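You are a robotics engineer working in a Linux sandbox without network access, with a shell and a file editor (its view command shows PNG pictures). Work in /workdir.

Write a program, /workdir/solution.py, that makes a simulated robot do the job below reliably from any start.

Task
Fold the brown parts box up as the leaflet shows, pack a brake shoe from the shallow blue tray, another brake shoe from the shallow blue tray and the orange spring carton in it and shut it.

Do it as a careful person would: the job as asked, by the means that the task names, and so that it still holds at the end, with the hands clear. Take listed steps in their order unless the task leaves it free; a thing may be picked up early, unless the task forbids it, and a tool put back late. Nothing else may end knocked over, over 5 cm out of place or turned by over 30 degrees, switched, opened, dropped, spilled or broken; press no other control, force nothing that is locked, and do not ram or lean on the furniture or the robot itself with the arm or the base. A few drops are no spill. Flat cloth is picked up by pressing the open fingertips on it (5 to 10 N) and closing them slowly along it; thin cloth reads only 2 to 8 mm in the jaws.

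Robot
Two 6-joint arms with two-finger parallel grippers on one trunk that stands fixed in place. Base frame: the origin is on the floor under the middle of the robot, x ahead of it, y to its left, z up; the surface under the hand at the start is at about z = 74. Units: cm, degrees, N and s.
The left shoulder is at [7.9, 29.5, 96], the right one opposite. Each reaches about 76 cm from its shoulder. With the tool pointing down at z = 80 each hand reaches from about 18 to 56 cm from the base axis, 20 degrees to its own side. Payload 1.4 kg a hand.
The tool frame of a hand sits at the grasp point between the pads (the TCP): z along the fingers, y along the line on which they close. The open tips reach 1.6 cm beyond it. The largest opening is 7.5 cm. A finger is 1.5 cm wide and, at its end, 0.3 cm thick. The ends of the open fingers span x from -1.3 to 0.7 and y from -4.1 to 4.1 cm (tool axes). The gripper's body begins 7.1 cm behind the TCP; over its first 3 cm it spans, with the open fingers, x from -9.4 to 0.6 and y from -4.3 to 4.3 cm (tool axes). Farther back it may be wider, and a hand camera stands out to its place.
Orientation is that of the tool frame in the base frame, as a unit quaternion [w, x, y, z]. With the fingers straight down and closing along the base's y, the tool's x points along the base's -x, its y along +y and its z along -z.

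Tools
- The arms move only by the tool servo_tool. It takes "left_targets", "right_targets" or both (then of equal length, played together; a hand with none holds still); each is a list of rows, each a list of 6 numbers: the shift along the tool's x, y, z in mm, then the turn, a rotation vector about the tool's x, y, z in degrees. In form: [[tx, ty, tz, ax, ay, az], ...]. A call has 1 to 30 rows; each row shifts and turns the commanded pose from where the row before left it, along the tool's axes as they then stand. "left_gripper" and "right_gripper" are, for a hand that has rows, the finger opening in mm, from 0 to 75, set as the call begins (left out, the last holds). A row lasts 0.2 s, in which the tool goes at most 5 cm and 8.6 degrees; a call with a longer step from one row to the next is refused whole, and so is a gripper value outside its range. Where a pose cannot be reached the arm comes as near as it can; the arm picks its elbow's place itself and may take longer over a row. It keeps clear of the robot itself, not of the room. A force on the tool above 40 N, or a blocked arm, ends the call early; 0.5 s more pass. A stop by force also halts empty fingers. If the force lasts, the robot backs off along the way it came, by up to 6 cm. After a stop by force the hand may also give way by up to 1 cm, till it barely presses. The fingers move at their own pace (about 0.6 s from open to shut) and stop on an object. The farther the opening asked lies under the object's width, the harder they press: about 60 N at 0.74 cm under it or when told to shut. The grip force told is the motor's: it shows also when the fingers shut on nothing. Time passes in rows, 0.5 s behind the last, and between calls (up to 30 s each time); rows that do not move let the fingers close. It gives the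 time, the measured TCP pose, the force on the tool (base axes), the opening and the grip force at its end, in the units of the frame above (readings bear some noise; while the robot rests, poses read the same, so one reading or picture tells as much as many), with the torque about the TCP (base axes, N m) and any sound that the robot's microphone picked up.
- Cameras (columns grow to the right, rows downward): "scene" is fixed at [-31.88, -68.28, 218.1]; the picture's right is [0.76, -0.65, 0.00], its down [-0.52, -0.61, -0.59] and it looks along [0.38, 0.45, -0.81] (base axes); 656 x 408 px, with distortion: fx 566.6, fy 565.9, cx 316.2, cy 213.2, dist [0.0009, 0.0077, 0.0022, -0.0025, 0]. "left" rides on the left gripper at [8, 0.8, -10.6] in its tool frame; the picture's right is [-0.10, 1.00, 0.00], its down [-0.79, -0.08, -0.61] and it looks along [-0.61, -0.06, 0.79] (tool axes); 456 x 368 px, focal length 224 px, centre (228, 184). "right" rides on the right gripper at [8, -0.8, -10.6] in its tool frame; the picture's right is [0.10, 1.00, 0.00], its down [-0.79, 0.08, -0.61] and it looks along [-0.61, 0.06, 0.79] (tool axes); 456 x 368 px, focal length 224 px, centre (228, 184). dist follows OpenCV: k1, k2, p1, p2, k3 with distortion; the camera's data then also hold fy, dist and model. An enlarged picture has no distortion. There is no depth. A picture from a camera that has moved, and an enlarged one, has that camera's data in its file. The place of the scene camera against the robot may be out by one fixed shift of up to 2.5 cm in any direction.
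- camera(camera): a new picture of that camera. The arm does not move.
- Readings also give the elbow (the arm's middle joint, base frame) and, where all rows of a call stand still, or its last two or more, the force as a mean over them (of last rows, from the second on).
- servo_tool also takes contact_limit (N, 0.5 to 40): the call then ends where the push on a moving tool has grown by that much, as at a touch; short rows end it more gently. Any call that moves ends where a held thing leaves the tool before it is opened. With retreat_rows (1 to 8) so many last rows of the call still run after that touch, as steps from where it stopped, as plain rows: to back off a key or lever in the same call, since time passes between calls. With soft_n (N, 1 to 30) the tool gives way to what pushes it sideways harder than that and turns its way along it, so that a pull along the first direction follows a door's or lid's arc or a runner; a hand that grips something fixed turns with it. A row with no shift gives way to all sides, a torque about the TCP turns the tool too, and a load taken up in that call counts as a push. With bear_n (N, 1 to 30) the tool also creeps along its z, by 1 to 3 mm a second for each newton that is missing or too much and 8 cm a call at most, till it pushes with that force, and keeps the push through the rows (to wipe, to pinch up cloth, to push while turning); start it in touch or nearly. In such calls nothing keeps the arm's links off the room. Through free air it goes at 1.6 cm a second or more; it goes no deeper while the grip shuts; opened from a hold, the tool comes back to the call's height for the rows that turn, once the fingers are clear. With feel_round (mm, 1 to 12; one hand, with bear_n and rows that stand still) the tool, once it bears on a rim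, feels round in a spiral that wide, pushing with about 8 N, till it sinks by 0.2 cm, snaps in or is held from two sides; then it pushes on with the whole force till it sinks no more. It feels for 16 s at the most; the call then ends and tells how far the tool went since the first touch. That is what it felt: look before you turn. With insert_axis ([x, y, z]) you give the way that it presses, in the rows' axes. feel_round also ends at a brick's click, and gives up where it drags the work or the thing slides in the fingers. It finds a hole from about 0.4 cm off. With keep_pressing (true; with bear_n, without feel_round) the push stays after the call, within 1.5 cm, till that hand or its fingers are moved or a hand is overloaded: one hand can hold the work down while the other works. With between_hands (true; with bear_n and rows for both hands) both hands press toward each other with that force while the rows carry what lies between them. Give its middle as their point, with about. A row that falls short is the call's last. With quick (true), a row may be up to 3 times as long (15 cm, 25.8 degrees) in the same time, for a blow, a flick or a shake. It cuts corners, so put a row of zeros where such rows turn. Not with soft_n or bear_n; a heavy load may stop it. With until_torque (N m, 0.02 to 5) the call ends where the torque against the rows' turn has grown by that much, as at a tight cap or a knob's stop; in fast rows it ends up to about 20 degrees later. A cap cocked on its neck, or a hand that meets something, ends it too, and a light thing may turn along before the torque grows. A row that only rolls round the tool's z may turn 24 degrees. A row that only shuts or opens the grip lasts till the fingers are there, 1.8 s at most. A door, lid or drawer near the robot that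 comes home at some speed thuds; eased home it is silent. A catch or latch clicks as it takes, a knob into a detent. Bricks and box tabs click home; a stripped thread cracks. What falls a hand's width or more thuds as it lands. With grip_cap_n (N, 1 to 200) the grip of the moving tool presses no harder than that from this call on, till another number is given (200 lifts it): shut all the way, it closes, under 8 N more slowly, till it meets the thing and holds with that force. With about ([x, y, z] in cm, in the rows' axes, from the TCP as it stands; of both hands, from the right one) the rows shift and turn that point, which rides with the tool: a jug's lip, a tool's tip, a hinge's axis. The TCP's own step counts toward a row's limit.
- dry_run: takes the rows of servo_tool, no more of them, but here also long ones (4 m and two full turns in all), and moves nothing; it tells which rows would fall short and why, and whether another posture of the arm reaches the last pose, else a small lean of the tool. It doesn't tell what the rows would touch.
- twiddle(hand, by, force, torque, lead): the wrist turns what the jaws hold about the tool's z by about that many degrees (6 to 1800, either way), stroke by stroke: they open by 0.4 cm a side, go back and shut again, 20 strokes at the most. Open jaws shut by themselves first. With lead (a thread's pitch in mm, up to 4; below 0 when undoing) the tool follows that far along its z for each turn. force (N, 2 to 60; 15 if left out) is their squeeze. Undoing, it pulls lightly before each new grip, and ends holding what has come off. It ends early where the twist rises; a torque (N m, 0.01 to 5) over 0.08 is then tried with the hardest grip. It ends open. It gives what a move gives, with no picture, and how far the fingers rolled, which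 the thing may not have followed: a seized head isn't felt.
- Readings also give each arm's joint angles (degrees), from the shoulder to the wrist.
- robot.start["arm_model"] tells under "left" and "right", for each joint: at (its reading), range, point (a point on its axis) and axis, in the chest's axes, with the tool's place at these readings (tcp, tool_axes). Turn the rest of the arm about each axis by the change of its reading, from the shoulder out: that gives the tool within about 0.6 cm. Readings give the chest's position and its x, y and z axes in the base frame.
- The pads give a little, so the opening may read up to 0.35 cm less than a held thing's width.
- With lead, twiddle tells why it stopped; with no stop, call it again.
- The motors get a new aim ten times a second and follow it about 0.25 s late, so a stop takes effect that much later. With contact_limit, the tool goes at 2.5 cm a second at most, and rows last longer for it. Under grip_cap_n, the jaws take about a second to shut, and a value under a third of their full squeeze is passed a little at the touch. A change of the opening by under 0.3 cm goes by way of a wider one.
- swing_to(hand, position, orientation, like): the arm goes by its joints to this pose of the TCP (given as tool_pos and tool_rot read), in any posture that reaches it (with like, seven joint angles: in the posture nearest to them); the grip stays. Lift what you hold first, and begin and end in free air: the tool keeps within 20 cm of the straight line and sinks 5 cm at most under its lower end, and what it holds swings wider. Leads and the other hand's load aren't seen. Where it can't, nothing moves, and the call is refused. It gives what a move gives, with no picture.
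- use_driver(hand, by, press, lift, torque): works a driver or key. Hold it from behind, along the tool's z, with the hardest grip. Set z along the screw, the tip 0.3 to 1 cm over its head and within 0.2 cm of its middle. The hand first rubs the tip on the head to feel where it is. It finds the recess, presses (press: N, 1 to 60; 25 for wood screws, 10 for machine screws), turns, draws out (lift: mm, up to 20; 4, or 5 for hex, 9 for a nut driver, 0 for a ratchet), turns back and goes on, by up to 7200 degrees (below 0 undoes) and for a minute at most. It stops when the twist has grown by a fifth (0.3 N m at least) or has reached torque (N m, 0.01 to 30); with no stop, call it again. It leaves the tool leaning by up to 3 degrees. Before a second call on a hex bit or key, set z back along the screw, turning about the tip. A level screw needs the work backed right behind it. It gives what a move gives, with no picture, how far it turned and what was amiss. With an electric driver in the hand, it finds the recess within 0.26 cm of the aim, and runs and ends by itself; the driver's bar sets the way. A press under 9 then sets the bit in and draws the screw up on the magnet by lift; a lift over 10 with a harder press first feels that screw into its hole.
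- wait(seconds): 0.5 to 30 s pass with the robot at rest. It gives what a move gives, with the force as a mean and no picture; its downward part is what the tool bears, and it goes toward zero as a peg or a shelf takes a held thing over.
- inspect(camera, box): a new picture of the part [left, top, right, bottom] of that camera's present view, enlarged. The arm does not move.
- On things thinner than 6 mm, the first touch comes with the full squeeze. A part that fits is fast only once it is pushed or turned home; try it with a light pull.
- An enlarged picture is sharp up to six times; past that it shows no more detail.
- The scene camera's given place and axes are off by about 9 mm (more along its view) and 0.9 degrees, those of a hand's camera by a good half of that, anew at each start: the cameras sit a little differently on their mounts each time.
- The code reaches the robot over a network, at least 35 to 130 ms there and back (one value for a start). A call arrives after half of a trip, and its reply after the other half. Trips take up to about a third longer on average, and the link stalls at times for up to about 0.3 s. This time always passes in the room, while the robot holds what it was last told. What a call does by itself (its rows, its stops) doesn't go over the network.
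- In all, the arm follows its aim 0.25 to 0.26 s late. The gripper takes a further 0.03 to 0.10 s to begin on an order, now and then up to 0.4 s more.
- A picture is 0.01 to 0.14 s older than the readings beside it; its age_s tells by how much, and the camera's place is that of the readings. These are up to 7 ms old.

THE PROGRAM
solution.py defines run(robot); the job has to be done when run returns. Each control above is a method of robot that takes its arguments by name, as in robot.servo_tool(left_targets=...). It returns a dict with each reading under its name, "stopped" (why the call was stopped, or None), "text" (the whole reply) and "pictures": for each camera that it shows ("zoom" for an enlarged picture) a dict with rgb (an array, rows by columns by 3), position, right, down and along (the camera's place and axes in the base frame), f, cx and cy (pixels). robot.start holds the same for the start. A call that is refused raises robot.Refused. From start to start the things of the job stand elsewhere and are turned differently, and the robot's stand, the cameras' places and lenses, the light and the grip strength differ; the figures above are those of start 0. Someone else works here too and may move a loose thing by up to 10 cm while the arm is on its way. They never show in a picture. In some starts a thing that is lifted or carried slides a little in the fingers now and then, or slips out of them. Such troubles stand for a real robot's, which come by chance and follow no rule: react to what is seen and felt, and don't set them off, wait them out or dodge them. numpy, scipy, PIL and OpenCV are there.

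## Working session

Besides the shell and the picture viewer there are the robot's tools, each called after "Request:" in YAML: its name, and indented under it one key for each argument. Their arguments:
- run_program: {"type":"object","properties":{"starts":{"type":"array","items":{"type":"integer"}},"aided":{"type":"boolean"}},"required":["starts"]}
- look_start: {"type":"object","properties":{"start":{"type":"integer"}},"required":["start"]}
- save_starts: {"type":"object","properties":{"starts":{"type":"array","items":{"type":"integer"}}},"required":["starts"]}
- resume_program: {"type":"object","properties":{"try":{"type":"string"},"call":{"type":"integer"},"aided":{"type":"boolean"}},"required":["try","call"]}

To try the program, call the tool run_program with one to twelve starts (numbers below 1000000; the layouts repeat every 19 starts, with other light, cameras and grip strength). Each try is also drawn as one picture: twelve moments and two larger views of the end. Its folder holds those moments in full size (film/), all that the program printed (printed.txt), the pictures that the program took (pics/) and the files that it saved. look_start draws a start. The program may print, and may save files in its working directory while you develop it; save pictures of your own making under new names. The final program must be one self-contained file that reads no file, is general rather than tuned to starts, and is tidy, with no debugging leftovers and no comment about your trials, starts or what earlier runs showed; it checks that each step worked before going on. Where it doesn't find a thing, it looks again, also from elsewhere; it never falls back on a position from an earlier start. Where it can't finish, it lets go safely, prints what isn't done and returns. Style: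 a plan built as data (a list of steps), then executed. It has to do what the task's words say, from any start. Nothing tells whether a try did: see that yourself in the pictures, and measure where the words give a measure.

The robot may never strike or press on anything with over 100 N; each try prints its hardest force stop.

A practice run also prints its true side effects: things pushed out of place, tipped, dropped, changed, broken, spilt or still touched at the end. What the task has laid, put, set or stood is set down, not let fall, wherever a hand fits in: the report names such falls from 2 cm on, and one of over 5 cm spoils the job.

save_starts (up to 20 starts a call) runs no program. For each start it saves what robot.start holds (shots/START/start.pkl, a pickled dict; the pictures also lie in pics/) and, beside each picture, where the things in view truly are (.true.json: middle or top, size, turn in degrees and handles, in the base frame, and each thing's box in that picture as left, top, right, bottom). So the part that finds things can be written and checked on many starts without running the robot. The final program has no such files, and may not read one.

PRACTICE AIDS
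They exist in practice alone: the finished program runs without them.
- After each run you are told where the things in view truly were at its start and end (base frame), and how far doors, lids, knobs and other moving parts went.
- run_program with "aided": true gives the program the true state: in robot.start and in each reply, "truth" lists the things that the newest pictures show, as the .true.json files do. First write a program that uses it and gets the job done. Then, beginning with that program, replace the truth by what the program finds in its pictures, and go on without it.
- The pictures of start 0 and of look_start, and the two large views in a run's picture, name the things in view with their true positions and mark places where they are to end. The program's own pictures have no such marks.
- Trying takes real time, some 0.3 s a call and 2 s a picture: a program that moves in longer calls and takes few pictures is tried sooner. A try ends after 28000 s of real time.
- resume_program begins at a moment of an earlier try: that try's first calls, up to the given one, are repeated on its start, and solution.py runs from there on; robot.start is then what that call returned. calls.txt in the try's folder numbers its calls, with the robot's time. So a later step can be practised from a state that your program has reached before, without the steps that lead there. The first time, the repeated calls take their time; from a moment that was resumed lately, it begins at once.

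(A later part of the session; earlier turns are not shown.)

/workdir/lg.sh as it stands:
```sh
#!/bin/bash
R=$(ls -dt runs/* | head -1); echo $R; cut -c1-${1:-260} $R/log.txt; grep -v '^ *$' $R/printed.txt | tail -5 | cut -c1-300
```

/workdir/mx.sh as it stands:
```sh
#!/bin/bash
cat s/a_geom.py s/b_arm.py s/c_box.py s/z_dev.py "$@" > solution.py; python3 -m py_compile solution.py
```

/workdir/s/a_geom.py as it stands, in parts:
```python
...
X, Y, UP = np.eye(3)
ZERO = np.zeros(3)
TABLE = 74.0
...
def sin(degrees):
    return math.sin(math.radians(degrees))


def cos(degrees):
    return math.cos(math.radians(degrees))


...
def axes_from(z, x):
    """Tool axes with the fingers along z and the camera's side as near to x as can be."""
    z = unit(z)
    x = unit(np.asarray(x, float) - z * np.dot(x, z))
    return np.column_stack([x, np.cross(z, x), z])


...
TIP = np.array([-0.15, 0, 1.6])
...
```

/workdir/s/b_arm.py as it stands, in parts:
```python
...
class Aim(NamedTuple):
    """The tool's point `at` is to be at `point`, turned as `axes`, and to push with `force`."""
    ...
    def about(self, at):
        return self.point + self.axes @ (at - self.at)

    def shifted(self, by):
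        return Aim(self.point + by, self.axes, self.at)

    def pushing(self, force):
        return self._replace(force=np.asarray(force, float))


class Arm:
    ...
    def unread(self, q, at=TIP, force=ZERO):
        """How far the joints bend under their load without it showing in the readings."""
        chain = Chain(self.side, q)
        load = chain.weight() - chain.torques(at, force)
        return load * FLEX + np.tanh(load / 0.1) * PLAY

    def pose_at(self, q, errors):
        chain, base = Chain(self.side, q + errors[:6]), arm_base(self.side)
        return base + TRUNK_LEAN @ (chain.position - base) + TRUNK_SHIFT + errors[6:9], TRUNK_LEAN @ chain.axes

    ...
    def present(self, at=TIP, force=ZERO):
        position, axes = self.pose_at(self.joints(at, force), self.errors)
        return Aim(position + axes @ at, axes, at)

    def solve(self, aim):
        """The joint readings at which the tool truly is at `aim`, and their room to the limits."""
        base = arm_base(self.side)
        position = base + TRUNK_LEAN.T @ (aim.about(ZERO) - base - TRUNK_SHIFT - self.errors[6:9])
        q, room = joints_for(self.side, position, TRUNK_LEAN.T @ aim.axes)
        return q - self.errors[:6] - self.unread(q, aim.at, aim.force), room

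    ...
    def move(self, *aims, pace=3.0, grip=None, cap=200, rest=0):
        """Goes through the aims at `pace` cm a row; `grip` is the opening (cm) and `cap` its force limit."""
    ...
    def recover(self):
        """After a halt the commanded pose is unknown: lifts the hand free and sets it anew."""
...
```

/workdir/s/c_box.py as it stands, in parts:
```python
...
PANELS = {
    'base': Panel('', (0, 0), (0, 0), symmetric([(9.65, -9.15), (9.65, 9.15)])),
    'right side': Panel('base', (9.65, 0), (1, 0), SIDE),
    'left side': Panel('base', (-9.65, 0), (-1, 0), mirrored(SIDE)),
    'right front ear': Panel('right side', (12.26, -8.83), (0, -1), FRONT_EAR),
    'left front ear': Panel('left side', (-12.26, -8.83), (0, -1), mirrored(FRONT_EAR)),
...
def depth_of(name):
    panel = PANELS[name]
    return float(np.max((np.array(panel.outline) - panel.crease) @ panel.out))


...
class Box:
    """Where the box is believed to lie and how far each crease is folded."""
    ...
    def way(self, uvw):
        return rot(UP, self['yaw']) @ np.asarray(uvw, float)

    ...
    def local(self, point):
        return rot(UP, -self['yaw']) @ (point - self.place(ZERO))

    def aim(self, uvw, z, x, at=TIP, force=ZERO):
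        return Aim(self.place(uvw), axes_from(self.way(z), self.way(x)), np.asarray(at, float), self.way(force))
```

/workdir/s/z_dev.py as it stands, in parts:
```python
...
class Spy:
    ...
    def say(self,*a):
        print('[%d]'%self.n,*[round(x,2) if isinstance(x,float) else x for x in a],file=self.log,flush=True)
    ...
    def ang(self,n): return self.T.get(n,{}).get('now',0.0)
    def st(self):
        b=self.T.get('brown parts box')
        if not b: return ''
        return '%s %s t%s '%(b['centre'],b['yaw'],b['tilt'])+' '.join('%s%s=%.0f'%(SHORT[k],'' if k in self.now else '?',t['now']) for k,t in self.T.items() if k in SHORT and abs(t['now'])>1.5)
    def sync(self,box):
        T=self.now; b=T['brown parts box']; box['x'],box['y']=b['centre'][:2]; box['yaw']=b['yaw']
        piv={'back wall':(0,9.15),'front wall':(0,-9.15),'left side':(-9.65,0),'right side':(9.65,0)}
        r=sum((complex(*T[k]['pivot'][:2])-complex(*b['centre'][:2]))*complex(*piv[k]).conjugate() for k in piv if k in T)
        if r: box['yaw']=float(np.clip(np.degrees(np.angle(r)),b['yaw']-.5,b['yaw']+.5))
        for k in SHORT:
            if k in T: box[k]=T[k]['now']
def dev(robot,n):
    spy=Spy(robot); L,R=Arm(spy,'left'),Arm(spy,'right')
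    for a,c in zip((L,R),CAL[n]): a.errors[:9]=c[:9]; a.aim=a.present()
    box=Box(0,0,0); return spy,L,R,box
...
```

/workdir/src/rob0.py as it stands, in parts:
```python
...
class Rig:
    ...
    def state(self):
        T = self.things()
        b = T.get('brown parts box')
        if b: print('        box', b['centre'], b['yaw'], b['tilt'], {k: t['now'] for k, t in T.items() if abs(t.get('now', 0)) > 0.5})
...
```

```bash
cd /workdir && cat s/a_geom.py s/b_arm.py s/c_box.py s/z_dev.py
```

```text
import math
from typing import NamedTuple

import cv2
import numpy as np
from scipy import ndimage, optimize
from scipy.spatial.transform import Rotation

X, Y, UP = np.eye(3)
ZERO = np.zeros(3)
TABLE = 74.0


class Trouble(Exception):
    """A move or a step did not go as planned."""


# ---------------------------------------------------------------- geometry

def sin(degrees):
    return math.sin(math.radians(degrees))


def cos(degrees):
    return math.cos(math.radians(degrees))


def unit(v):
    v = np.asarray(v, float)
    return v / np.linalg.norm(v)


def from_rotvec(degrees):
    return cv2.Rodrigues(np.radians(np.asarray(degrees, float)))[0]


def rotvec(matrix):
    return np.degrees(Rotation.from_matrix(matrix).as_rotvec())


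def rot(axis, degrees):
    return from_rotvec(unit(axis) * degrees)


def axes_from(z, x):
    """Tool axes with the fingers along z and the camera's side as near to x as can be."""
    z = unit(z)
    x = unit(np.asarray(x, float) - z * np.dot(x, z))
    return np.column_stack([x, np.cross(z, x), z])


def wrapped(degrees, period=360):
    return (degrees + period / 2) % period - period / 2


# ---------------------------------------------------------------- kinematics

JOINT_RANGE = np.array([[-148, 173], [-88, 118], [2, 175], [-88, 88], [2, 178], [-118, 118]], float)
STIFFNESS = np.array([1.4, 1.4, 1.4, 0.175, 0.175, 0.175])    # N m a degree
FRICTION_LAG = np.array([0.12, 0.28, 0.28, 0.25, 0.25, 0.12])  # degrees
FLEX = np.array([0, 0.05, 0.01, 0.32, 0.59, 0])                # unread degrees a N m
PLAY = np.array([0, 0.05, 0.28, 0.14, 0.05, 0.31])             # unread degrees
TRUNK_LEAN = from_rotvec([-0.03, -1.07, -0.2])
TRUNK_SHIFT = np.array([-0.07, 0, -0.17])
UPPER_ARM, FOREARM, ELBOW_BEND = 26.4, 25.224, math.atan2(6, 24.5)
TIP = np.array([-0.15, 0, 1.6])


def arm_base(side):
    return np.array([6.0, 30.0 * side, 96.0])


def joints_for(side, position, axes):
    """The joint angles of a tool pose, and how far (degrees) they stay from the arm's limits."""
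    wrist = position - 4.40 * axes[:, 0] - 16.62 * axes[:, 2] - arm_base(side)
    yaw = math.atan2(wrist[1], wrist[0])
    out, across = np.array([math.cos(yaw), math.sin(yaw), 0]), np.array([-math.sin(yaw), math.cos(yaw), 0])
    z = axes[:, 2]
    pitch = math.atan2(z @ out, z[2]) % (2 * math.pi)
    link = out * math.sin(pitch) + UP * math.cos(pitch)
    normal = out * math.cos(pitch) - UP * math.sin(pitch)
    sway = math.asin(np.clip(z @ across, -1, 1))
    roll = math.atan2(axes[:, 0] @ np.cross(z, normal), axes[:, 0] @ normal)
    end = wrist - 7.41 * link
    ahead, above = end @ out - 2.0, end[2]
    span = math.hypot(ahead, above)
    bend = math.acos(np.clip((span ** 2 - UPPER_ARM ** 2 - FOREARM ** 2) / (2 * UPPER_ARM * FOREARM), -1, 1))
    shoulder = math.atan2(ahead, above) - math.atan2(FOREARM * math.sin(bend), UPPER_ARM + FOREARM * math.cos(bend))
    elbow = bend + ELBOW_BEND
    q = np.degrees([-side * yaw, shoulder, elbow, pitch - shoulder - elbow, math.pi / 2 + side * sway, -side * roll])
    return q, min((q - JOINT_RANGE[:, 0]).min(), (JOINT_RANGE[:, 1] - q).min(), (UPPER_ARM + FOREARM - span) * 5)


class Chain:
    """An arm at given joint angles."""

    def __init__(self, side, q):
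        yaw, shoulder, elbow, nod, sway, roll = np.radians(
            [-side * q[0], q[1], q[2], q[3], side * (q[4] - 90), -side * q[5]])
        out, across = np.array([math.cos(yaw), math.sin(yaw), 0]), np.array([-math.sin(yaw), math.cos(yaw), 0])

        def lean(angle):
            return out * math.sin(angle) + UP * math.cos(angle)

        link, normal = lean(shoulder + elbow + nod), lean(shoulder + elbow + nod + math.pi / 2)
        z = link * math.cos(sway) + across * math.sin(sway)
        x = normal * math.cos(roll) + np.cross(z, normal) * math.sin(roll)
        p = np.cumsum([arm_base(side), 2.0 * out, UPPER_ARM * lean(shoulder),
                       FOREARM * lean(shoulder + elbow - ELBOW_BEND), 7.41 * link, ZERO], axis=0)
        self.points = p
        self.hinges = np.array([-side * UP, across, across, across, -side * normal, -side * z])
        self.position = p[5] + 4.40 * x + 16.62 * z
        self.axes = np.column_stack([x, np.cross(z, x), z])
        self.masses = [(1.15, (p[1] + p[2]) / 2), (0.69, p[2] + 0.73 * (p[3] - p[2])),
                       (0.46, p[3] + 6 * link - 4 * normal), (0.37, p[5]), (0.95, p[5] + 7 * z + 0.5 * x)]

    def torques(self, at, force):
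        """The joint torques (N m) that make the tool's point `at` push with `force`."""
        return np.cross(self.hinges, self.position + self.axes @ at - self.points) @ force / 100

    def weight(self):
        torque = np.zeros(6)
        for count, (mass, centre) in enumerate(self.masses, 2):
            lever, hinge = centre - self.points[:count], self.hinges[:count]
            torque[:count] += 0.0981 * mass * (lever[:, 0] * hinge[:, 1] - lever[:, 1] * hinge[:, 0])
        return torque


# ---------------------------------------------------------------- arms

class Aim(NamedTuple):
    """The tool's point `at` is to be at `point`, turned as `axes`, and to push with `force`."""
    point: np.ndarray
    axes: np.ndarray
    at: np.ndarray = TIP
    force: np.ndarray = ZERO

    def about(self, at):
        return self.point + self.axes @ (at - self.at)

    def shifted(self, by):
        return Aim(self.point + by, self.axes, self.at)

    def pushing(self, force):
        return self._replace(force=np.asarray(force, float))


class Arm:
    """One arm: its errors against the readings, and moves that allow for them and for its soft joints."""

    def __init__(self, robot, name):
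        self.robot, self.name = robot, name
        self.side = 1 if name == 'left' else -1
        self.errors = np.zeros(15)  # joint zeros, base shift, camera shift, camera turn
        self.lag = np.zeros(6)
        self.cap = 200
        self.sounds = []
        self.take(robot.start)
        self.command = self.read
        self.aim = self.present()

    def take(self, reply):
        w, x, y, z = reply[self.name + '_tool_rot']
        self.read = np.array(reply[self.name + '_tool_pos'], float), Rotation.from_quat([x, y, z, w]).as_matrix()
        self.opening = reply[self.name + '_opening']
        self.reply = reply

    def unread(self, q, at=TIP, force=ZERO):
        """How far the joints bend under their load without it showing in the readings."""
        chain = Chain(self.side, q)
        load = chain.weight() - chain.torques(at, force)
        return load * FLEX + np.tanh(load / 0.1) * PLAY

    def pose_at(self, q, errors):
        chain, base = Chain(self.side, q + errors[:6]), arm_base(self.side)
        return base + TRUNK_LEAN @ (chain.position - base) + TRUNK_SHIFT + errors[6:9], TRUNK_LEAN @ chain.axes

    def joints(self, at=TIP, force=ZERO):
        q = joints_for(self.side, *self.read)[0]
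        return q + self.unread(q, at, force)

    def present(self, at=TIP, force=ZERO):
        position, axes = self.pose_at(self.joints(at, force), self.errors)
        return Aim(position + axes @ at, axes, at)

    def solve(self, aim):
        """The joint readings at which the tool truly is at `aim`, and their room to the limits."""
        base = arm_base(self.side)
        position = base + TRUNK_LEAN.T @ (aim.about(ZERO) - base - TRUNK_SHIFT - self.errors[6:9])
        q, room = joints_for(self.side, position, TRUNK_LEAN.T @ aim.axes)
        return q - self.errors[:6] - self.unread(q, aim.at, aim.force), room

    def path(self, aims, pace):
        """Aims for single rows, easing into the last."""
        last, rows = self.aim, []
        for aim in aims:
            start, turn = last.about(aim.at), rotvec(last.axes.T @ aim.axes)
            count = max(np.linalg.norm(aim.point - start) / pace, np.linalg.norm(turn) / min(7.5, 5 * pace),
                        np.linalg.norm(aim.force - last.force) / 4, 1)
            shares = list(np.arange(1, math.ceil(count) + 1) / math.ceil(count))
            if aim is aims[-1] and pace > 1:
                shares[-1:] = [1 - part * shares[0] for part in (0.4, 0.1, 0)]
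            rows += [Aim(start + (aim.point - start) * s, last.axes @ from_rotvec(turn * s), aim.at,
                         last.force + (aim.force - last.force) * s) for s in shares]
            last = aim
        return rows

    def move(self, *aims, pace=3.0, grip=None, cap=200, rest=0):
        """Goes through the aims at `pace` cm a row; `grip` is the opening (cm) and `cap` its force limit."""
        aims = aims or (self.aim,)
        before, poses = self.solve(self.aim)[0], []
        for aim in self.path(aims, pace) + [aims[-1]] * rest:
            q, room = self.solve(aim)
            if room < 0:
                raise Trouble(f'the {self.name} hand cannot reach its place')
            self.lag = np.clip(self.lag + q - before, -FRICTION_LAG, FRICTION_LAG)
            chain = Chain(self.side, q + self.lag + Chain(self.side, q).torques(aim.at, aim.force) / STIFFNESS)
            poses.append((chain.position, chain.axes))
            before = q
        self.aim = aims[-1]
        halt = self.play(poses, grip, cap)
        if halt:
            self.recover()
            raise Trouble(f'the {self.name} arm was halted: {halt}')

    def play(self, poses, grip=None, cap=200):
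        """Sends commanded poses as rows; gives the reason if the robot did not play them all."""
        rows = []
        for position, axes in poses:
            start, turned = self.command
            turn = rotvec(turned.T @ axes)
            count = math.ceil(max(np.linalg.norm(position - start) / 4.8, np.linalg.norm(turn) / 8.4, 1))
            for index in range(count):
                shift = (turned @ from_rotvec(turn * index / count)).T @ (position - start) * 10
                rows.append([float(value) / count for value in (*shift, *turn)])
            self.command = position, axes
        options = {} if grip is None else {self.name + '_gripper': float(np.clip(grip * 10, 0, 75)), 'grip_cap_n': cap}
        for first in range(0, len(rows), 30):
            reply = self.robot.servo_tool(**{self.name + '_targets': rows[first:first + 30]}, **options)
            self.take(reply)
            options = {}
            halt = reply['stopped'] or next((reply[key] for key in reply if 'out of reach' in key), None)
            if halt:
                return halt
        return None

    def recover(self):
        """After a halt the commanded pose is unknown: lifts the hand free and sets it anew."""
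        self.command = self.read
        goal = self.read[0][2] + 2
        for _ in range(4):
            position, axes = self.command
            if self.play([(position + UP * rise, axes) for rise in (1, 2, 3)]) or self.read[0][2] > goal:
                break
        x, y, z, w = Rotation.from_matrix(self.read[1]).as_quat()
        self.command = self.read
        try:
            self.take(self.robot.swing_to(hand=self.name, position=self.read[0].tolist(), orientation=[w, x, y, z]))
        except self.robot.Refused:
            pass
        self.aim = self.present()


# ---------------------------------------------------------------- the box

def mirrored(points):
    return [(-u, v) for u, v in points[::-1]]


def symmetric(points):
    return points + mirrored(points)


# The blank's frame: u toward the right side, v toward the lid, w up from the table.
CARD = 0.3
SIDE = [(9.65, -8.83), (14.75, -8.83), (14.75, 8.83), (9.65, 8.83)]
FRONT_EAR = [(9.97, -8.83), (9.97, -14.74), (13.55, -14.74), (14.55, -12.78), (14.55, -8.83)]
BACK_EAR = [(14.55, 8.83), (14.55, 12.63), (13.55, 14.6), (9.97, 14.6), (9.97, 8.83)]
WING = [(9.25, 14.88), (10.08, 15.05), (10.93, 15.63), (11.78, 16.56), (12.63, 17.88),
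        (13.48, 19.58), (13.48, 29.2), (9.25, 30.85)]
SLOT = [(3.48, -8.72), (7.13, -8.72), (7.13, -8.25), (3.48, -8.25)]


class Panel(NamedTuple):
    parent: str
    crease: tuple  # the middle of its crease
    out: tuple     # the way from the crease to its free edge
    outline: list


PANELS = {
    'base': Panel('', (0, 0), (0, 0), symmetric([(9.65, -9.15), (9.65, 9.15)])),
    'right side': Panel('base', (9.65, 0), (1, 0), SIDE),
    'left side': Panel('base', (-9.65, 0), (-1, 0), mirrored(SIDE)),
    'right front ear': Panel('right side', (12.26, -8.83), (0, -1), FRONT_EAR),
    'left front ear': Panel('left side', (-12.26, -8.83), (0, -1), mirrored(FRONT_EAR)),
    'right back ear': Panel('right side', (12.26, 8.83), (0, 1), BACK_EAR),
    'left back ear': Panel('left side', (-12.26, 8.83), (0, 1), mirrored(BACK_EAR)),
    'front wall': Panel('base', (0, -9.15), (0, -1), symmetric([(9.8, -14.26), (9.8, -9.65), (9.65, -9.15)])),
    'wall top': Panel('front wall', (0, -14.26), (0, -1), symmetric([(9.35, -14.93), (9.35, -14.26)])),
    'inner wall': Panel('wall top', (0, -14.93), (0, -1), symmetric(
        [(3.55, -19.77), (3.75, -20.07), (6.85, -20.07), (7.05, -19.77), (9.05, -19.77), (9.35, -14.93)])),
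    'back wall': Panel('base', (0, 9.15), (0, 1), symmetric([(9.65, 9.15), (9.65, 14.26)])),
    'lid': Panel('back wall', (0, 14.26), (0, 1), symmetric([(9.25, 14.26), (9.25, 31.58)])),
    'right lid wing': Panel('lid', (9.25, 22.9), (1, 0), WING),
    'left lid wing': Panel('lid', (-9.25, 22.9), (-1, 0), mirrored(WING)),
    'lid flap': Panel('lid', (0, 31.58), (0, 1), symmetric([(8.7, 31.58), (7.55, 35.8)])),
}


def depth_of(name):
    panel = PANELS[name]
    return float(np.max((np.array(panel.outline) - panel.crease) @ panel.out))


def rest_after(peak):
    """The angle that a crease springs back to."""
    return max(0.0, 0.65 * (peak - 15.5))


def peak_for(rest):
    return rest / 0.65 + 15.5


class Box:
    """Where the box is believed to lie and how far each crease is folded."""

    def __init__(self, x, y, yaw):
        self.state = dict.fromkeys(list(PANELS)[1:], 0.0)
        self.state.update(x=x, y=y, yaw=yaw)

    def __getitem__(self, key):
        return self.state[key]

    def __setitem__(self, key, value):
        self.state[key] = value

    def way(self, uvw):
        return rot(UP, self['yaw']) @ np.asarray(uvw, float)

    def place(self, uvw):
        return np.array([self['x'], self['y'], TABLE]) + self.way(uvw)

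    def local(self, point):
        return rot(UP, -self['yaw']) @ (point - self.place(ZERO))

    def aim(self, uvw, z, x, at=TIP, force=ZERO):
        return Aim(self.place(uvw), axes_from(self.way(z), self.way(x)), np.asarray(at, float), self.way(force))


import pickle
np.set_printoptions(suppress=True,precision=2,linewidth=200)
CAL={7:[[-0.06,0.39,-0.3,-1.37,0.91,0.25,-0.39,-0.21,0.15,-0.03,0.1],[0.61,-0.12,-0.07,0.44,1.94,-1.21,0.26,0.48,-0.28,-0.03,-0.1]],
8:[[0.5,0.08,0.15,-0.27,2.23,0.83,0.29,-0.19,0.02,0,0],[-0.86,0.11,-0.03,2.62,-2.36,-0.44,0.96,0.02,-0.26,-0.04,0.06]],
12:[[-0.5,-0.13,0.65,-2.25,-1.17,1.52,-0.43,0.32,0.22,0,-0.16],[0.19,0.09,-0.21,0,-0.19,0.19,0.07,-0.05,0.1,0.1,0.03]],
1:[[0.23,-0.32,0.44,-2.53,2.14,1.33,-0.64,-0.2,0.08,0,-0.05],[0.02,-0.06,-0.36,-0.47,-0.49,1.23,-0.2,-0.18,-0.2,0,0.14]]}
SHORT={'right side':'RS','left side':'LS','right front ear':'rfe','left front ear':'lfe','right back ear':'rbe','left back ear':'lbe','front wall':'FW','wall top':'WT','inner wall':'IW','back wall':'BW','lid':'LID','right lid wing':'rw','left lid wing':'lw','lid flap':'flap'}
class Spy:
    """wraps the robot: keeps the newest truth, counts calls"""
    def __init__(self,robot):
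        self.r=robot; self.start=robot.start; self.Refused=robot.Refused; self.T={}; self.n=0; self.log=open('log.txt','w'); self.note(robot.start)
    def note(self,r):
        self.now={t['name'].replace('brown parts box ',''):t for t in r.get('truth') or []}; self.T.update(self.now); self.all=r.get('truth')
        for k,v in r.items():
            if 'sound' in k or 'hear' in k: self.say('   SOUND',k,v)
    def say(self,*a):
        print('[%d]'%self.n,*[round(x,2) if isinstance(x,float) else x for x in a],file=self.log,flush=True)
    def __getattr__(self,k):
        f=getattr(self.r,k)
        def g(**kw):
            r=f(**kw); self.n+=1; self.note(r); return r
        return g
    def ang(self,n): return self.T.get(n,{}).get('now',0.0)
    def st(self):
        b=self.T.get('brown parts box')
        if not b: return ''
        return '%s %s t%s '%(b['centre'],b['yaw'],b['tilt'])+' '.join('%s%s=%.0f'%(SHORT[k],'' if k in self.now else '?',t['now']) for k,t in self.T.items() if k in SHORT and abs(t['now'])>1.5)
    def sync(self,box):
        T=self.now; b=T['brown parts box']; box['x'],box['y']=b['centre'][:2]; box['yaw']=b['yaw']
        piv={'back wall':(0,9.15),'front wall':(0,-9.15),'left side':(-9.65,0),'right side':(9.65,0)}
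        r=sum((complex(*T[k]['pivot'][:2])-complex(*b['centre'][:2]))*complex(*piv[k]).conjugate() for k in piv if k in T)
        if r: box['yaw']=float(np.clip(np.degrees(np.angle(r)),b['yaw']-.5,b['yaw']+.5))
        for k in SHORT:
            if k in T: box[k]=T[k]['now']
def dev(robot,n):
    spy=Spy(robot); L,R=Arm(spy,'left'),Arm(spy,'right')
    for a,c in zip((L,R),CAL[n]): a.errors[:9]=c[:9]; a.aim=a.present()
    box=Box(0,0,0); return spy,L,R,box
def run(robot):
    try: main(robot)
    except Trouble as e:
        open('log.txt','a').write('TROUBLE %s\n'%e); robot.camera(camera='scene')
    print(' '*3000)
```

```bash
cd /workdir && cat exp/f6.py; ls runs | tail -5; ls start0/pics
```

```text
def drag(spy,arm,box,x,y,yaw,wig=0):
    at=np.array([0,3,0.3]); A=lambda b,up=0,P=0,off=ZERO: b.aim(at+UP*up+off,-UP,-X,TIP,-P*UP)
    arm.move(A(box,7),grip=7.5); arm.move(A(box,1)); arm.move(A(box,0,8),pace=1)
    aims=[]; n=max(1,wig)
    for k in range(1,n+1):
        f=k/n; b=Box(box['x']+(x-box['x'])*f,box['y']+(y-box['y'])*f,box['yaw']+(yaw-box['yaw'])*f)
        aims.append(A(b,0,8,Y*2*(-1)**k*(k<n)))
    arm.move(*aims,pace=1.5)
    p=arm.present(); arm.move(p.shifted(UP*.3),p.shifted(UP*7)); spy.sync(box); spy.say('drag',x,y,yaw,wig,spy.st())
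class Crease:
    def __init__(s,spy,arm,box,name,along,x,xe,tilt):
        s.spy,s.arm,s.box,s.name,s.x,s.xe,s.tilt=spy,arm,box,name,x,xe,tilt
        p=PANELS[name]; s.out=np.array([*p.out,0.]); s.L=depth_of(name); s.h=np.array([*p.crease,0.])+along
        s.sy=np.sign(axes_from(-UP,x)[:,1]@s.out)
    def A(s,r,w,t,y,down=0,inward=0,x=None):
        return s.box.aim(s.h+s.out*r+UP*w,s.out*sin(t)-UP*cos(t),s.x if x is None else x,(-0.15,s.sy*y,1.6),-down*UP-inward*s.out)
    def where(s):
        a=s.arm; p=s.box.local(a.present(a.aim.at,a.aim.force).point)-s.h; return p@s.out,p[2]
    def S(s,tag):
        a=s.arm; p=s.where(); q=s.box.local(a.aim.point)-s.h
        return '%s:%.0f(o%.2f,g%.0f,F%.0f,e%.1f,%.1f)'%(tag,s.spy.ang(s.name),a.opening,a.reply[a.name+'_grip_force'],np.linalg.norm(a.reply[a.name+'_wrist_force']),p[0]-q@s.out,p[1]-q[2])
    def stroke(s,cap=12):
        arm,A,L=s.arm,s.A,s.L; a0=s.box[s.name]; e=L*cos(a0); t0=-3; up=1.2+L*sin(a0); tmax=42 if a0<6 else 50
        arm.move(A(e/2,up,t0,0),grip=e+1.4)
        arm.move(A(e/2,.12,t0,0,3),pace=1,rest=1)
        arm.move(grip=e+.2); y=-arm.opening/2; log=[]
        arm.move(A(-.1,.25,t0,y,16),pace=1)
        arm.move(grip=e-2,cap=cap,rest=1); y=-arm.opening/2; log.append(s.S('sq'))
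        arm.move(*[A(0,.25,t,y,min(17,8/sin(t))) for t in (2,14,26,38,tmax)],pace=0.9,rest=2); log.append(s.S(tmax))
        tb=tmax-22
        arm.move(A(0,.25,tb,y,13),pace=1.4)
        arm.move(A(0,.25,tb,y,2),A(e/2-1.5,L+1,tb-10,0),grip=e+1)
        s.spy.sync(s.box); s.spy.say(s.name,*log,s.spy.st())
    def gather(s,D=4):
        arm,A,L=s.arm,s.A,s.L; a0=s.box[s.name]; e=L*cos(a0)
        arm.move(A(e/2,L*sin(a0)+1.2,-2,0),grip=e+1.4)
        arm.move(A(e/2,.2,-2,0,2),pace=1.2); log=[]
        arm.move(grip=0,cap=30,rest=1); log.append(s.S('shut'))
        for k in range(5):
            if arm.opening<0.6: break
            r,w=s.where(); arm.move(A(r/2,w+.5,0,0,D),pace=1); log.append(s.S(k))
        arm.move(grip=0)
        r,w=s.where(); arm.move(A(0,w-.3,0,0,D),pace=1); log.append(s.S('seat')); s.r=s.where()[1]-.15
        s.spy.say('gather',s.r,*log,s.spy.st())
    def roll(s,peak):
        arm,A,r=s.arm,s.A,s.r; top=min(peak-87,s.tilt)
        P=lambda t,D: A(-r*sin(t),.15+r*cos(t),t,0,D)
        arm.move(*[P(t,5) for t in np.linspace(0,top,10)[1:]],pace=1.4,rest=2); s.spy.say('roll',s.S(top),s.spy.st())
        arm.move(*[P(t,3) for t in np.linspace(top,0,9)[1:]],pace=1.5)
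        arm.move(A(0,r+.5,0,0),A(0,8,0,0),grip=3,pace=1.5)
        s.spy.sync(s.box); s.spy.say('  ->',s.spy.st())
    def press(s,peak):
        arm,L=s.arm,s.L; a0=s.box[s.name]; log=[]
        E=lambda a,P=0,H=0,up=0: s.A(L*cos(a),.15+L*sin(a)+.15*abs(cos(a))+up,0,0,P,H,s.xe)
        arm.move(E(a0,up=2),grip=5); arm.move(E(a0,3,1),E(a0,10,10*cos(a0)+.5),pace=.7); log.append(s.S('on'))
        for a in (90,105,120,135,peak-5):
            if a>a0: arm.move(E(a,13,np.interp(a,[75,90,110,120],[3.5,2.5,.5,0])),pace=.7); log.append(s.S(round(a)))
        P=13
        for k in range(4):
            a=180-math.degrees(math.asin(min(1,(s.where()[1]-.29)/L)))
            if a>peak-2: break
            P=min(22,P+(peak-a)*.35); arm.move(E(peak,P),pace=.7); log.append(s.S('est%.0f P%.0f'%(a,P)))
        arm.move(E(130,3),E(105),E(90,up=2),pace=1)
        s.spy.sync(s.box); s.spy.say('press',*log,'->',s.spy.st())
    def fold(s,rest):
        s.arm.move(s.A(1,9,0,0)); s.spy.camera(camera='scene'); s.spy.camera(camera='left'); s.spy.sync(s.box)
        for k in range(7):
            a=s.box[s.name]
            if a<28: s.stroke()
            elif a<68: s.gather(); s.roll(rest+64)
            elif a<rest-3: s.press(rest+64)
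            else: break
def main(robot):
    spy,L,R,box=dev(robot,12)
    R.move(Aim(np.array([25.,-35,92]),axes_from(-UP,-X)))
    L.move(Aim(np.array([40.,18,84]),axes_from(-UP,-Y)))
    spy.camera(camera='scene'); spy.sync(box)
    drag(spy,L,box,box['x'],box['y'],10); drag(spy,L,box,box['x'],box['y'],box['yaw']+12,4); drag(spy,L,box,40,20,0,3)
    Crease(spy,L,box,'right side',ZERO,-Y,-X,52).fold(89)
    L.move(box.aim((0,0,9),-UP,-X))
    Crease(spy,L,box,'left side',ZERO,Y,-X,52).fold(89)
028_start12
029_start12
030_start12
031_start12
032_start12
000_left.json
000_left.png
000_right.json
000_right.png
000_scene.json
000_scene.png
```

View /workdir/start0/pics/000_scene.png

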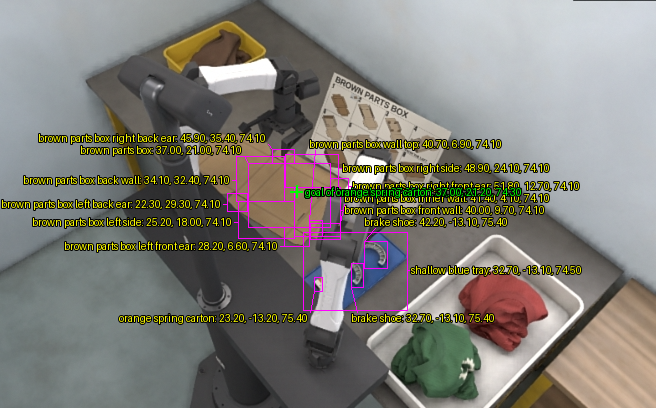

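```bash
cd /workdir && cat exp/f4.py; cat runs/032_start12/log.txt | cut -c1-400; ls v exp src; python3 - <<'E'
import json
for t in json.load(open('shots/12/pics/000_scene.true.json')) if isinstance(json.load(open('shots/12/pics/000_scene.true.json')),list) else []: print(t)
E
```

```text
class Crease:
    def __init__(s,spy,arm,box,name,along,x):
        s.spy,s.arm,s.box,s.name,s.x=spy,arm,box,name,x
        p=PANELS[name]; s.out=np.array([*p.out,0.]); s.L=depth_of(name); s.h=np.array([*p.crease,0.])+along
        s.sy=np.sign(axes_from(-UP,x)[:,1]@s.out)
    def A(s,r,w,t,y,down=0,inward=0):
        return s.box.aim(s.h+s.out*r+UP*w,s.out*sin(t)-UP*cos(t),s.x,(-0.15,s.sy*y,1.6),-down*UP-inward*s.out)
    def S(s,tag):
        a=s.arm; p=s.box.local(a.present(a.aim.at,a.aim.force).point)-s.h; q=s.box.local(a.aim.point)-s.h
        return '%s:%.0f(o%.2f,g%.0f,F%.0f,e%.1f,%.1f)'%(tag,s.spy.ang(s.name),a.opening,a.reply[a.name+'_grip_force'],np.linalg.norm(a.reply[a.name+'_wrist_force']),(p-q)@s.out,(p-q)[2])
    def stroke(s,tmax=50,cap=11):
        arm,A,L=s.arm,s.A,s.L; a0=s.box[s.name]; e=L*cos(a0); t0=-3; up=1.2+L*sin(a0)
        arm.move(A(e/2,up,t0,0),grip=e+1.6)
        arm.move(A(e/2,.12,t0,0,3),pace=1,rest=1)
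        arm.move(grip=e-.1); y=-arm.opening/2; log=[s.S('touch')]
        arm.move(A(.1,.25,t0,y,13),pace=1)
        arm.move(grip=e-2,cap=cap,rest=1); y=-arm.opening/2; log.append(s.S('sq'))
        arm.move(*[A(.1,.25,t,y,min(15,7.5/sin(t))) for t in (2,14,26,38,tmax)],pace=0.9); log.append(s.S(tmax))
        tb=tmax-24
        arm.move(A(.1,.25,tb,y,13),pace=1.4)
        arm.move(A(.1,.25,tb,y,2),A(e/2-1.5,L+1,tb-10,0),grip=e+1)
        s.spy.sync(s.box); s.spy.say(s.name,*log,s.spy.st())
    def gather(s,D=4):
        arm,A,L=s.arm,s.A,s.L; a0=s.box[s.name]; e=L*cos(a0); o=e+1.2; depth=L*sin(a0)-0.3
        arm.move(A(e/2,depth+1.5,-2,0),grip=o)
        arm.move(A(e/2,.12,-2,0,2),A(e/2,.12,-2,0,D+2),pace=1); log=[]
        arm.move(grip=0,cap=30,rest=1); log.append(s.S('shut'))
        for k in range(5):
            o=max(0,arm.opening-0.6)
            a=math.degrees(math.atan2(depth,o))
            arm.move(A(L*cos(a)-o/2,.12+L*sin(a)-depth,0,0,D),pace=1); log.append(s.S(k))
            if o==0: break
        s.spy.say('gather',*log,s.spy.st()); s.r=L-depth
    def roll(s,peak):
        arm,A,r=s.arm,s.A,s.r; log=[]
        P=lambda a,t,D,y=0: A(r*cos(a)+.15*sin(a)*(y>0),.15+r*sin(a)-.15*cos(a)*(y>0),t,y,D)
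        for t in (15,30,45):
            arm.move(P(82.5+t,t-7.5,4),P(90+t,t,5),pace=1); log.append(s.S(t))
        arm.move(P(135,45,9),pace=1); log.append(s.S('D'))
        arm.move(P(135,45,9,.8),pace=1,grip=1.6); log.append(s.S('open'))
        for a in (145,peak):
            arm.move(P(a,40,8,.8),pace=1); log.append(s.S(round(a)))
        s.spy.say('roll',*log)
        arm.move(*[P(a,max(0,(a-90)*.6),0,.8) for a in range(140,80,-10)],pace=1.5,grip=3)
        arm.move(A(0,8,0,0))
        s.spy.sync(s.box); s.spy.say('  ->',s.spy.st())
    def fold(s,rest):
        s.arm.move(s.A(2,9,0,0)); s.spy.camera(camera='scene'); s.spy.sync(s.box)
        for k in range(4):
            if s.box[s.name]<30: s.stroke()
        s.gather(); s.roll(peak_for(rest))
def main(robot):
    spy,L,R,box=dev(robot,12)
    R.move(Aim(np.array([25.,-35,92]),axes_from(-UP,-X)))
    L.move(Aim(np.array([40.,18,84]),axes_from(-UP,-Y)))
    spy.camera(camera='scene'); spy.sync(box)
    Crease(spy,L,box,'right side',ZERO,-Y).fold(89)
    Crease(spy,L,box,'right lid wing',Y,-Y).fold(95)
[8] drag 33.1 17.9 10 0 [33.1, 17.9, 74.1] -4.0 t0 
[13] drag 33.1 17.9 8.34 4 [33.2, 17.5, 74.1] -3.0 t0 
[18] drag 40 20 0 3 [35.3, 19.5, 74.1] -3.0 t0 
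[29] right side sq:0(o4.92,g9,F17,e-0.0,0.1) 42:3(o3.06,g0,F8,e-0.3,-0.3) [35.1, 19.5, 74.2] -3.0 t0 RS=3
TROUBLE the left arm was halted: stopped in row 3 (left hand): the force on the tool passed its limit at 40 N (the readings are from after the stop); the commanded pose is now the measured one
exp:
dead.py
e1.py
e10.py
e11.py
e12.py
e13.py
e14.py
e15.py
e16.py
e17.py
e2.py
e3.py
e4.py
e5.py
e6.py
e7.py
e8.py
e9.py
f1.py
f2.py
f3.py
f4.py
f5.py
f6.py
fitm.py
fitm2.py
geo.py
handgrid.py
lay.py
lay2.py
mv.py
pnp.py
rect.py
stiff.py
t_ik.py
tips.py

src:
blank.py
cal0.py
kin.py
rob0.py

v:
a.png
b.png
```

```bash
cd /workdir && python3 - <<'E'
s=open('s/b_arm.py').read()
s=s.replace('''    def play(self, poses''','''    def travel(self, goal, *then, height=9.0, grip=None):
        """Rises till the tips are `height` over the table, crosses over by the joints and comes down at `goal`."""
        ends = [Aim(aim.about(TIP), aim.axes) for aim in (self.aim, goal)]
        ends = [aim.shifted(UP * max(0.0, TABLE + height - aim.point[2])) for aim in ends]
        first, last = (self.solve(aim)[0] for aim in ends)
        count, between = math.ceil(np.abs(last - first).max() / 15), []
        for share in np.arange(1, count) / max(count, 1):
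            q = first + (last - first) * share
            position, axes = self.pose_at(q + self.unread(q), self.errors)
            tip = position + axes @ TIP
            tip[2] = ends[0].point[2] + (ends[1].point[2] - ends[0].point[2]) * share
            between.append(Aim(tip, axes))
        self.move(ends[0], *between, ends[1], goal, *then, grip=grip)

    def play(self, poses''')
open('s/b_arm.py','w').write(s)
E
cat > exp/g0.py <<'E'
def look(spy,box,cams=('scene',)):
    for c in cams: spy.camera(camera=c); spy.sync(box)
class Crease:
    def __init__(s,spy,arm,box,name,along,x,xe,tilt):
        s.spy,s.arm,s.box,s.name,s.x,s.xe,s.tilt=spy,arm,box,name,x,xe,tilt
        p=PANELS[name]; s.out=np.array([*p.out,0.]); s.L=depth_of(name); s.h=np.array([*p.crease,0.])+along
        s.sy=np.sign(axes_from(-UP,x)[:,1]@s.out)
    def A(s,r,w,t,y,down=0,inward=0,x=None,box=None):
        return (box or s.box).aim(s.h+s.out*r+UP*w,s.out*sin(t)-UP*cos(t),s.x if x is None else x,(-0.15,s.sy*y,1.6),-down*UP-inward*s.out)
    def where(s):
        a=s.arm; p=s.box.local(a.present(a.aim.at,a.aim.force).point)-s.h; return p@s.out,p[2]
    def S(s,tag):
        a=s.arm; p=s.where(); q=s.box.local(a.aim.point)-s.h
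        return '%s:%.0f(o%.2f,g%.0f,F%.0f,e%.1f,%.1f)'%(tag,s.spy.ang(s.name),a.opening,a.reply[a.name+'_grip_force'],np.linalg.norm(a.reply[a.name+'_wrist_force']),p[0]-q@s.out,p[1]-q[2])
    def stroke(s,tmax=50,cap=11):
        arm,A,L=s.arm,s.A,s.L; a0=s.box[s.name]; e=L*cos(a0); t0=-3; up=1.2+L*sin(a0)
        arm.move(A(e/2,up,t0,0),grip=e+1.6)
        arm.move(A(e/2,.12,t0,0,3),pace=1,rest=1)
        arm.move(grip=e-.1); y=-arm.opening/2; log=[s.S('touch')]
        arm.move(A(.1,.25,t0,y,13),pace=1)
        arm.move(grip=e-2,cap=cap,rest=1); y=-arm.opening/2; log.append(s.S('sq'))
        arm.move(*[A(.1,.25,t,y,min(15,7.5/sin(t))) for t in (2,14,26,38,tmax)],pace=0.9); log.append(s.S(tmax))
        tb=tmax-24
        arm.move(A(.1,.25,tb,y,13),pace=1.4)
        arm.move(A(.1,.25,tb,y,2),A(e/2-1.5,L+1,tb-10,0),grip=e+1)
        look(s.spy,s.box); s.spy.say(s.name,*log,s.spy.st())
    def gather(s,D=4):
        arm,A,L=s.arm,s.A,s.L; a0=s.box[s.name]; e=L*cos(a0)
        arm.move(A(e/2,L*sin(a0)+1.2,-2,0),grip=e+1.4)
        arm.move(A(e/2,.2,-2,0,2),pace=1.2); log=[]
        arm.move(grip=0,cap=30,rest=1); log.append(s.S('shut'))
        for k in range(5):
            if arm.opening<0.6: break
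            r,w=s.where(); arm.move(A(r/2,w+.5,0,0,D),pace=1); log.append(s.S(k))
        arm.move(grip=0)
        r,w=s.where(); arm.move(A(0,w-.3,0,0,D),pace=1); log.append(s.S('seat')); s.r=s.where()[1]-.15
        s.spy.say('gather',s.r,*log,s.spy.st())
    def carry(s,x,y,yaw):
        s.box.state.update(x=x,y=y,yaw=yaw); s.arm.move(s.A(0,s.r+.25,0,0),pace=1.5); s.spy.say('carry',s.spy.st())
    def roll(s,peak):
        arm,A,r=s.arm,s.A,s.r; top=min(peak-87,s.tilt)
        P=lambda t,D: A(-r*sin(t),.15+r*cos(t),t,0,D)
        arm.move(*[P(t,5) for t in np.linspace(0,top,10)[1:]],pace=1.4,rest=2); s.spy.say('roll',s.S(top),s.spy.st())
        arm.move(*[P(t,3) for t in np.linspace(top,0,9)[1:]],pace=1.5)
        arm.move(A(0,r+.5,0,0),A(0,8,0,0),grip=3,pace=1.5)
        look(s.spy,s.box); s.spy.say('  ->',s.spy.st())
    def press(s,peak):
        arm,L=s.arm,s.L; a0=s.box[s.name]; log=[]
        E=lambda a,P=0,H=0,up=0: s.A(L*cos(a),.15+L*sin(a)+.15*abs(cos(a))+up,0,0,P,H,s.xe)
        arm.travel(E(a0,up=2),grip=5); arm.move(E(a0,3,1),E(a0,10,10*cos(a0)+.5),pace=.7); log.append(s.S('on'))
        for a in (90,105,120,135,peak-5):
            if a>a0: arm.move(E(a,13,np.interp(a,[75,90,110,120],[3.5,2.5,.5,0])),pace=.7); log.append(s.S(round(a)))
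        P=13
        for k in range(4):
            a=180-math.degrees(math.asin(min(1,(s.where()[1]-.29)/L)))
            if a>peak-2: break
            P=min(22,P+(peak-a)*.35); arm.move(E(peak,P),pace=.7); log.append(s.S('est%.0f P%.0f'%(a,P)))
        arm.move(E(130,3),E(105),E(90,up=2),pace=1)
        look(s.spy,s.box); s.spy.say('press',*log,'->',s.spy.st())
    def fold(s,rest,to=None):
        s.arm.travel(s.A(1,9,0,0)); look(s.spy,s.box)
        for k in range(8):
            a=s.box[s.name]
            if a<28: s.stroke()
            elif a<65:
                s.gather()
                if to: s.carry(*to); to=None
                s.roll(rest+64)
            elif a<rest-3: s.press(rest+64); break
            else: break
E
cat > exp/g1.py <<'E'
def main(robot):
    spy,L,R,box=dev(robot,12)
    R.move(Aim(np.array([25.,-35,92]),axes_from(-UP,-X)))
    look(spy,box)
    Crease(spy,L,box,'right side',ZERO,-Y,-X,55).fold(89,(40,22,0))
    Crease(spy,L,box,'left side',ZERO,Y,-X,52).fold(89)
E
./mx.sh exp/g0.py exp/g1.py
```

```text
(no output)
```

Request:
run_program:
  starts: [12]
  aided: true

```text
start 12: the program ran to its end; ended at 82 s after 48 calls; force stops 0; side effects: none; picture: runs/033_start12/film.png
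truly, at the start (base frame, cm): brown parts box middle [33.1, 17.9, 74.1], turned -4.0 degrees; brake shoe middle [37.2, -21.4, 75.4], turned 109.0 degrees; brown parts box inside top [33.1, 18.1, 74.3], turned -4.0 degrees; brake shoe middle [46.3, -18.7, 75.4], turned 102.0 degrees; orange spring carton middle [55.4, -16.1, 75.4], turned 102.0 degrees; green t-shirt middle [35.5, -53.3, 79.3], its own corners (two of the hem, then the upper outer ends) [[42.1, -52.4, 74.6], [40.9, -49.8, 74.5], [44.2, -53.5, 74.5], [37.7, -42.7, 79.8]], the middle of its top edge [32.3, -49.6, 84.7], 11% lying open; brown parts box front wall middle [32.4, 6.2, 74.1], turned to -0.0 degrees (shut 90.0, open 0.0); large white tub middle [48.5, -54.0, 78.2], turned -90.0 degrees; brown parts box wall top middle [32.2, 3.3, 74.1], turned to -0.0 degrees (shut 90.0, open 0.0); brown parts box inner wall middle [32.0, 0.5, 74.1], turned to -0.0 degrees (shut 90.0, open 0.0); brown parts box left side middle [20.9, 18.7, 74.1], turned to 0.0 degrees (shut 90.0, open 0.0); brown parts box right front ear middle [44.5, 5.4, 74.1], turned to -0.0 degrees (shut 90.0, open 0.0); brown parts box right side middle [45.3, 17.1, 74.1], turned to 0.0 degrees (shut 90.0, open 0.0); brown parts box back wall middle [33.9, 29.6, 74.1], turned to -0.0 degrees (shut 90.0, open 0.0); red t-shirt middle [59.3, -53.4, 79.3], its own corners (two of the hem, then the upper outer ends) [[58.4, -46.9, 74.6], [55.8, -48.1, 74.5], [59.5, -44.8, 74.5], [48.7, -51.3, 79.8]], the middle of its top edge [55.6, -56.7, 84.7], 11% lying open; brown parts box left back ear middle [21.7, 30.4, 74.1], turned to 0.0 degrees (shut 90.0, open 0.0)
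truly, at the end (base frame, cm): brown parts box middle [32.5, 24.3, 74.1], turned -10.0 degrees; brake shoe middle [37.2, -21.4, 75.4], turned 109.0 degrees; brown parts box inside top [32.5, 24.4, 74.3], turned -10.0 degrees; brake shoe middle [46.3, -18.7, 75.4], turned 102.0 degrees; orange spring carton middle [55.4, -16.1, 75.4], turned 102.0 degrees; brown parts box left side middle [20.5, 26.4, 74.2], turned to 0.6 degrees (shut 90.0, open 0.0); brown parts box left back ear middle [22.5, 37.9, 74.2], turned to 0.1 degrees (shut 90.0, open 0.0); brown parts box left front ear middle [18.5, 14.8, 74.2], turned to 0.4 degrees (shut 90.0, open 0.0); brown parts box back wall middle [34.5, 35.8, 74.1], turned to 0.0 degrees (shut 90.0, open 0.0); brown parts box front wall middle [30.5, 12.7, 74.2], turned to 0.2 degrees (shut 90.0, open 0.0); brown parts box wall top middle [30.0, 9.9, 74.2], turned to -0.0 degrees (shut 90.0, open 0.0); brown parts box inner wall middle [29.5, 7.1, 74.2], turned to -0.0 degrees (shut 90.0, open 0.0); green t-shirt middle [35.5, -53.3, 79.3], its own corners (two of the hem, then the upper outer ends) [[42.1, -52.4, 74.6], [40.9, -49.8, 74.5], [44.2, -53.5, 74.5], [37.7, -42.7, 79.8]], the middle of its top edge [32.3, -49.6, 84.7], 11% lying open; brown parts box right side middle [44.3, 22.2, 75.3], turned to 26.5 degrees (shut 90.0, open 0.0); brown parts box left lid wing middle [25.5, 49.1, 74.2], turned to 0.4 degrees (shut 90.0, open 0.0); brown parts box right back ear middle [46.3, 33.7, 75.3], turned to 0.0 degrees (shut 90.0, open 0.0)
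truly, parts that move: brown parts box front wall turns from 90 (shut) to 0 (open) degrees: -0 at the start, -0 to 0.3 on the way, 0.2 at the end; brown parts box wall top turns from 90 (shut) to 0 (open) degrees: -0 at the start, -0 to -0 on the way, -0 at the end; brown parts box inner wall turns from 90 (shut) to 0 (open) degrees: -0 at the start, -0 to -0 on the way, -0 at the end; brown parts box left side turns from 90 (shut) to 0 (open) degrees: 0 at the start, 0 to 0.6 on the way, 0.6 at the end; brown parts box right front ear turns from 90 (shut) to 0 (open) degrees: -0 at the start, -11.4 to -0 on the way, 0 at the end; brown parts box right side turns from 90 (shut) to 0 (open) degrees: 0 at the start, 0 to 142.6 on the way, 26.5 at the end; brown parts box back wall turns from 90 (shut) to 0 (open) degrees: -0 at the start, -0 to 0.1 on the way, 0 at the end; brown parts box left back ear turns from 90 (shut) to 0 (open) degrees: 0 at the start, 0 to 0.1 on the way, 0.1 at the end
```

```bash
cd /workdir && ./lg.sh 420
```

```text
runs/033_start12
[13] right side touch:0(o4.97,g0,F3,e0.0,0.0) sq:0(o4.73,g10,F13,e0.0,0.1) 50:20(o3.02,g0,F7,e-0.3,-0.3) [33.2, 17.9, 74.1] -4.0 t0 RS=18
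[22] right side touch:18(o4.75,g2,F5,e-0.0,0.0) sq:18(o4.69,g8,F14,e-0.1,0.1) 50:71(o4.53,g6,F14,e-0.2,0.2) [33.3, 17.9, 74.1] -4.0 t0 RS=34
[28] gather 1.27 shut:60(o1.80,g8,F9,e-0.7,1.0) 0:88(o0.23,g30,F5,e-0.3,-0.3) seat:90(o0.20,g58,F6,e0.4,0.3) [33.8, 17.6, 74.1] -2.0 t0 RS=90
[29] carry [39.5, 21.4, 74.2] 2.0 t1 RS=87
[30] roll 55:143(o0.25,g58,F9,e-0.2,0.1) [40.0, 21.7, 74.1] 1.0 t0 rfe=-11 RS=143 rbe=-12
[33]   -> [40.1, 21.5, 74.2] 1.0 t0 RS=75
[42] press on:72(o5.01,g0,F10,e-0.4,-0.1) 90:38(o5.01,g0,F5,e0.1,-1.7) 105:12(o5.01,g0,F5,e-1.1,-3.5) 120:11(o5.01,g0,F3,e-0.1,-3.2) 135:4(o5.01,g0,F4,e0.1,-3.1) 148:1(o5.01,g0,F4,e0.5,-2.5) -> [32.5, 24.3, 74.1] -10.0 t0 RS=26
TROUBLE the left arm was halted: stopped in row 2 (left hand): the arm was blocked (arm near the robot's body); the commanded pose is now the measured one
```

```bash
cd /workdir
python3 - <<'E'
s=open('/workdir/s/z_dev.py').read()
s=s.replace("    box=Box(0,0,0); return","    if robot.start['time']>1:\n        for a in (L,R): a.recover()\n    box=Box(0,0,0); return")
open('/workdir/s/z_dev.py','w').write(s)
s=open('/workdir/exp/g0.py').read()
i=s.index("    def press"); j=s.index("    def fold")
s=s[:i]+'''    def press(s,peak,G=20):
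        arm,L=s.arm,s.L; a0=s.box[s.name]; log=[]; r=L-1.1
        E=lambda a,t,P=0,H=0,up=0,y=0: s.A(r*cos(a),.15+r*sin(a)+up,t,y,P,H)
        arm.move(E(a0,0,up=2.5),E(a0,0),grip=3,pace=1.5); arm.move(grip=0,cap=G,rest=1); log.append(s.S('on'))
        P=17*4/r
        arm.move(E(90,10,6,1),E(105,20,12,2),pace=1); log.append(s.S(105))
        for a in (120,135,peak-5):
            arm.move(E(a,15,P,2*(a<140),.1,.5*sin(a-100)),pace=.7); log.append(s.S(round(a)))
        for k in range(4):
            a=180-math.degrees(math.asin(min(1,(s.where()[1]-.29)/r)))
            if a>peak-2: break
            P=min(27,P+(peak-a)*.2); arm.move(E(peak,15,P,0,.1,.45),pace=.7); log.append(s.S('est%.0f P%.0f'%(a,P)))
        arm.move(E(135,15,8,2),E(110,10,3,1),E(90,0),pace=1); arm.move(E(90,0,up=3),grip=3)
        look(s.spy,s.box); s.spy.say('press',*log,'->',s.spy.st())
'''+s[j:]
s+='''
def hold(arm,box,uv,z,P,x=None):
    A=lambda up,P=0: box.aim((*uv,.3+up),z,-UP+0*X if x is None else x,TIP,-P*UP)
    arm.travel(A(1),grip=7.5); arm.move(A(0,P),pace=1)
def unhold(arm,up=9):
    arm.move(arm.aim.pushing(ZERO),arm.aim.shifted(UP*up))
def ear(spy,arm,box,name,peak):
    p=PANELS[name]; su,sv=np.sign(p.crease); back=su>0; rho=4.6 if back else 3.2
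    def A(a,w):
        d=np.array([-su*sin(a),sv*cos(a),0]); return box.aim(np.array([su*9.65,sv*8.83,w])+d*rho,-UP,d if back else -d)
    a0=box[name]; lean=box.way(X*su*4*cos(box[p.parent]))
    arm.travel(A(a0,2.6).shifted(lean),grip=3.5,height=7.5); arm.move(grip=0,rest=1); spy.say(name,'grip',arm.opening,spy.st())
    arm.move(*[A(a,2.7) for a in np.linspace(a0,peak,12)],rest=1); spy.say('  peak',arm.opening,spy.st())
    end=peak-62
    arm.move(*[A(a,2.7) for a in np.linspace(peak,end,6)[1:]]); arm.move(A(end,3),A(end,7.5),grip=2,pace=1.5)
    look(spy,box); spy.say('  ->',spy.st())
'''
open('/workdir/exp/g0.py','w').write(s)
E
cat > exp/g2.py <<'E'
def main(robot):
    spy,L,R,box=dev(robot,12)
    look(spy,box)
    Crease(spy,L,box,'right side',ZERO,-Y,-X,55).press(150)
    Crease(spy,L,box,'left side',ZERO,Y,-X,54).fold(74+3)
    c=Crease(spy,L,box,'inner wall',ZERO,-X,-X,54); c.L=4.84
    L.travel(c.A(2,4,0,0)); c.stroke(); 
    L.travel(box.aim((0,5,12),-UP,-X)); look(spy,box)
    hold(R,box,(-4,-16),(0.2,.8,-1),12)
    for n in ('right back ear','left back ear','right front ear'): ear(spy,L,box,n,140)
    unhold(R,3); hold(R,box,(4.5,-16),(0.2,.8,-1),12)
    ear(spy,L,box,'left front ear',140); unhold(R)
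E
./mx.sh exp/g0.py exp/g2.py
```

```text
(no output)
```

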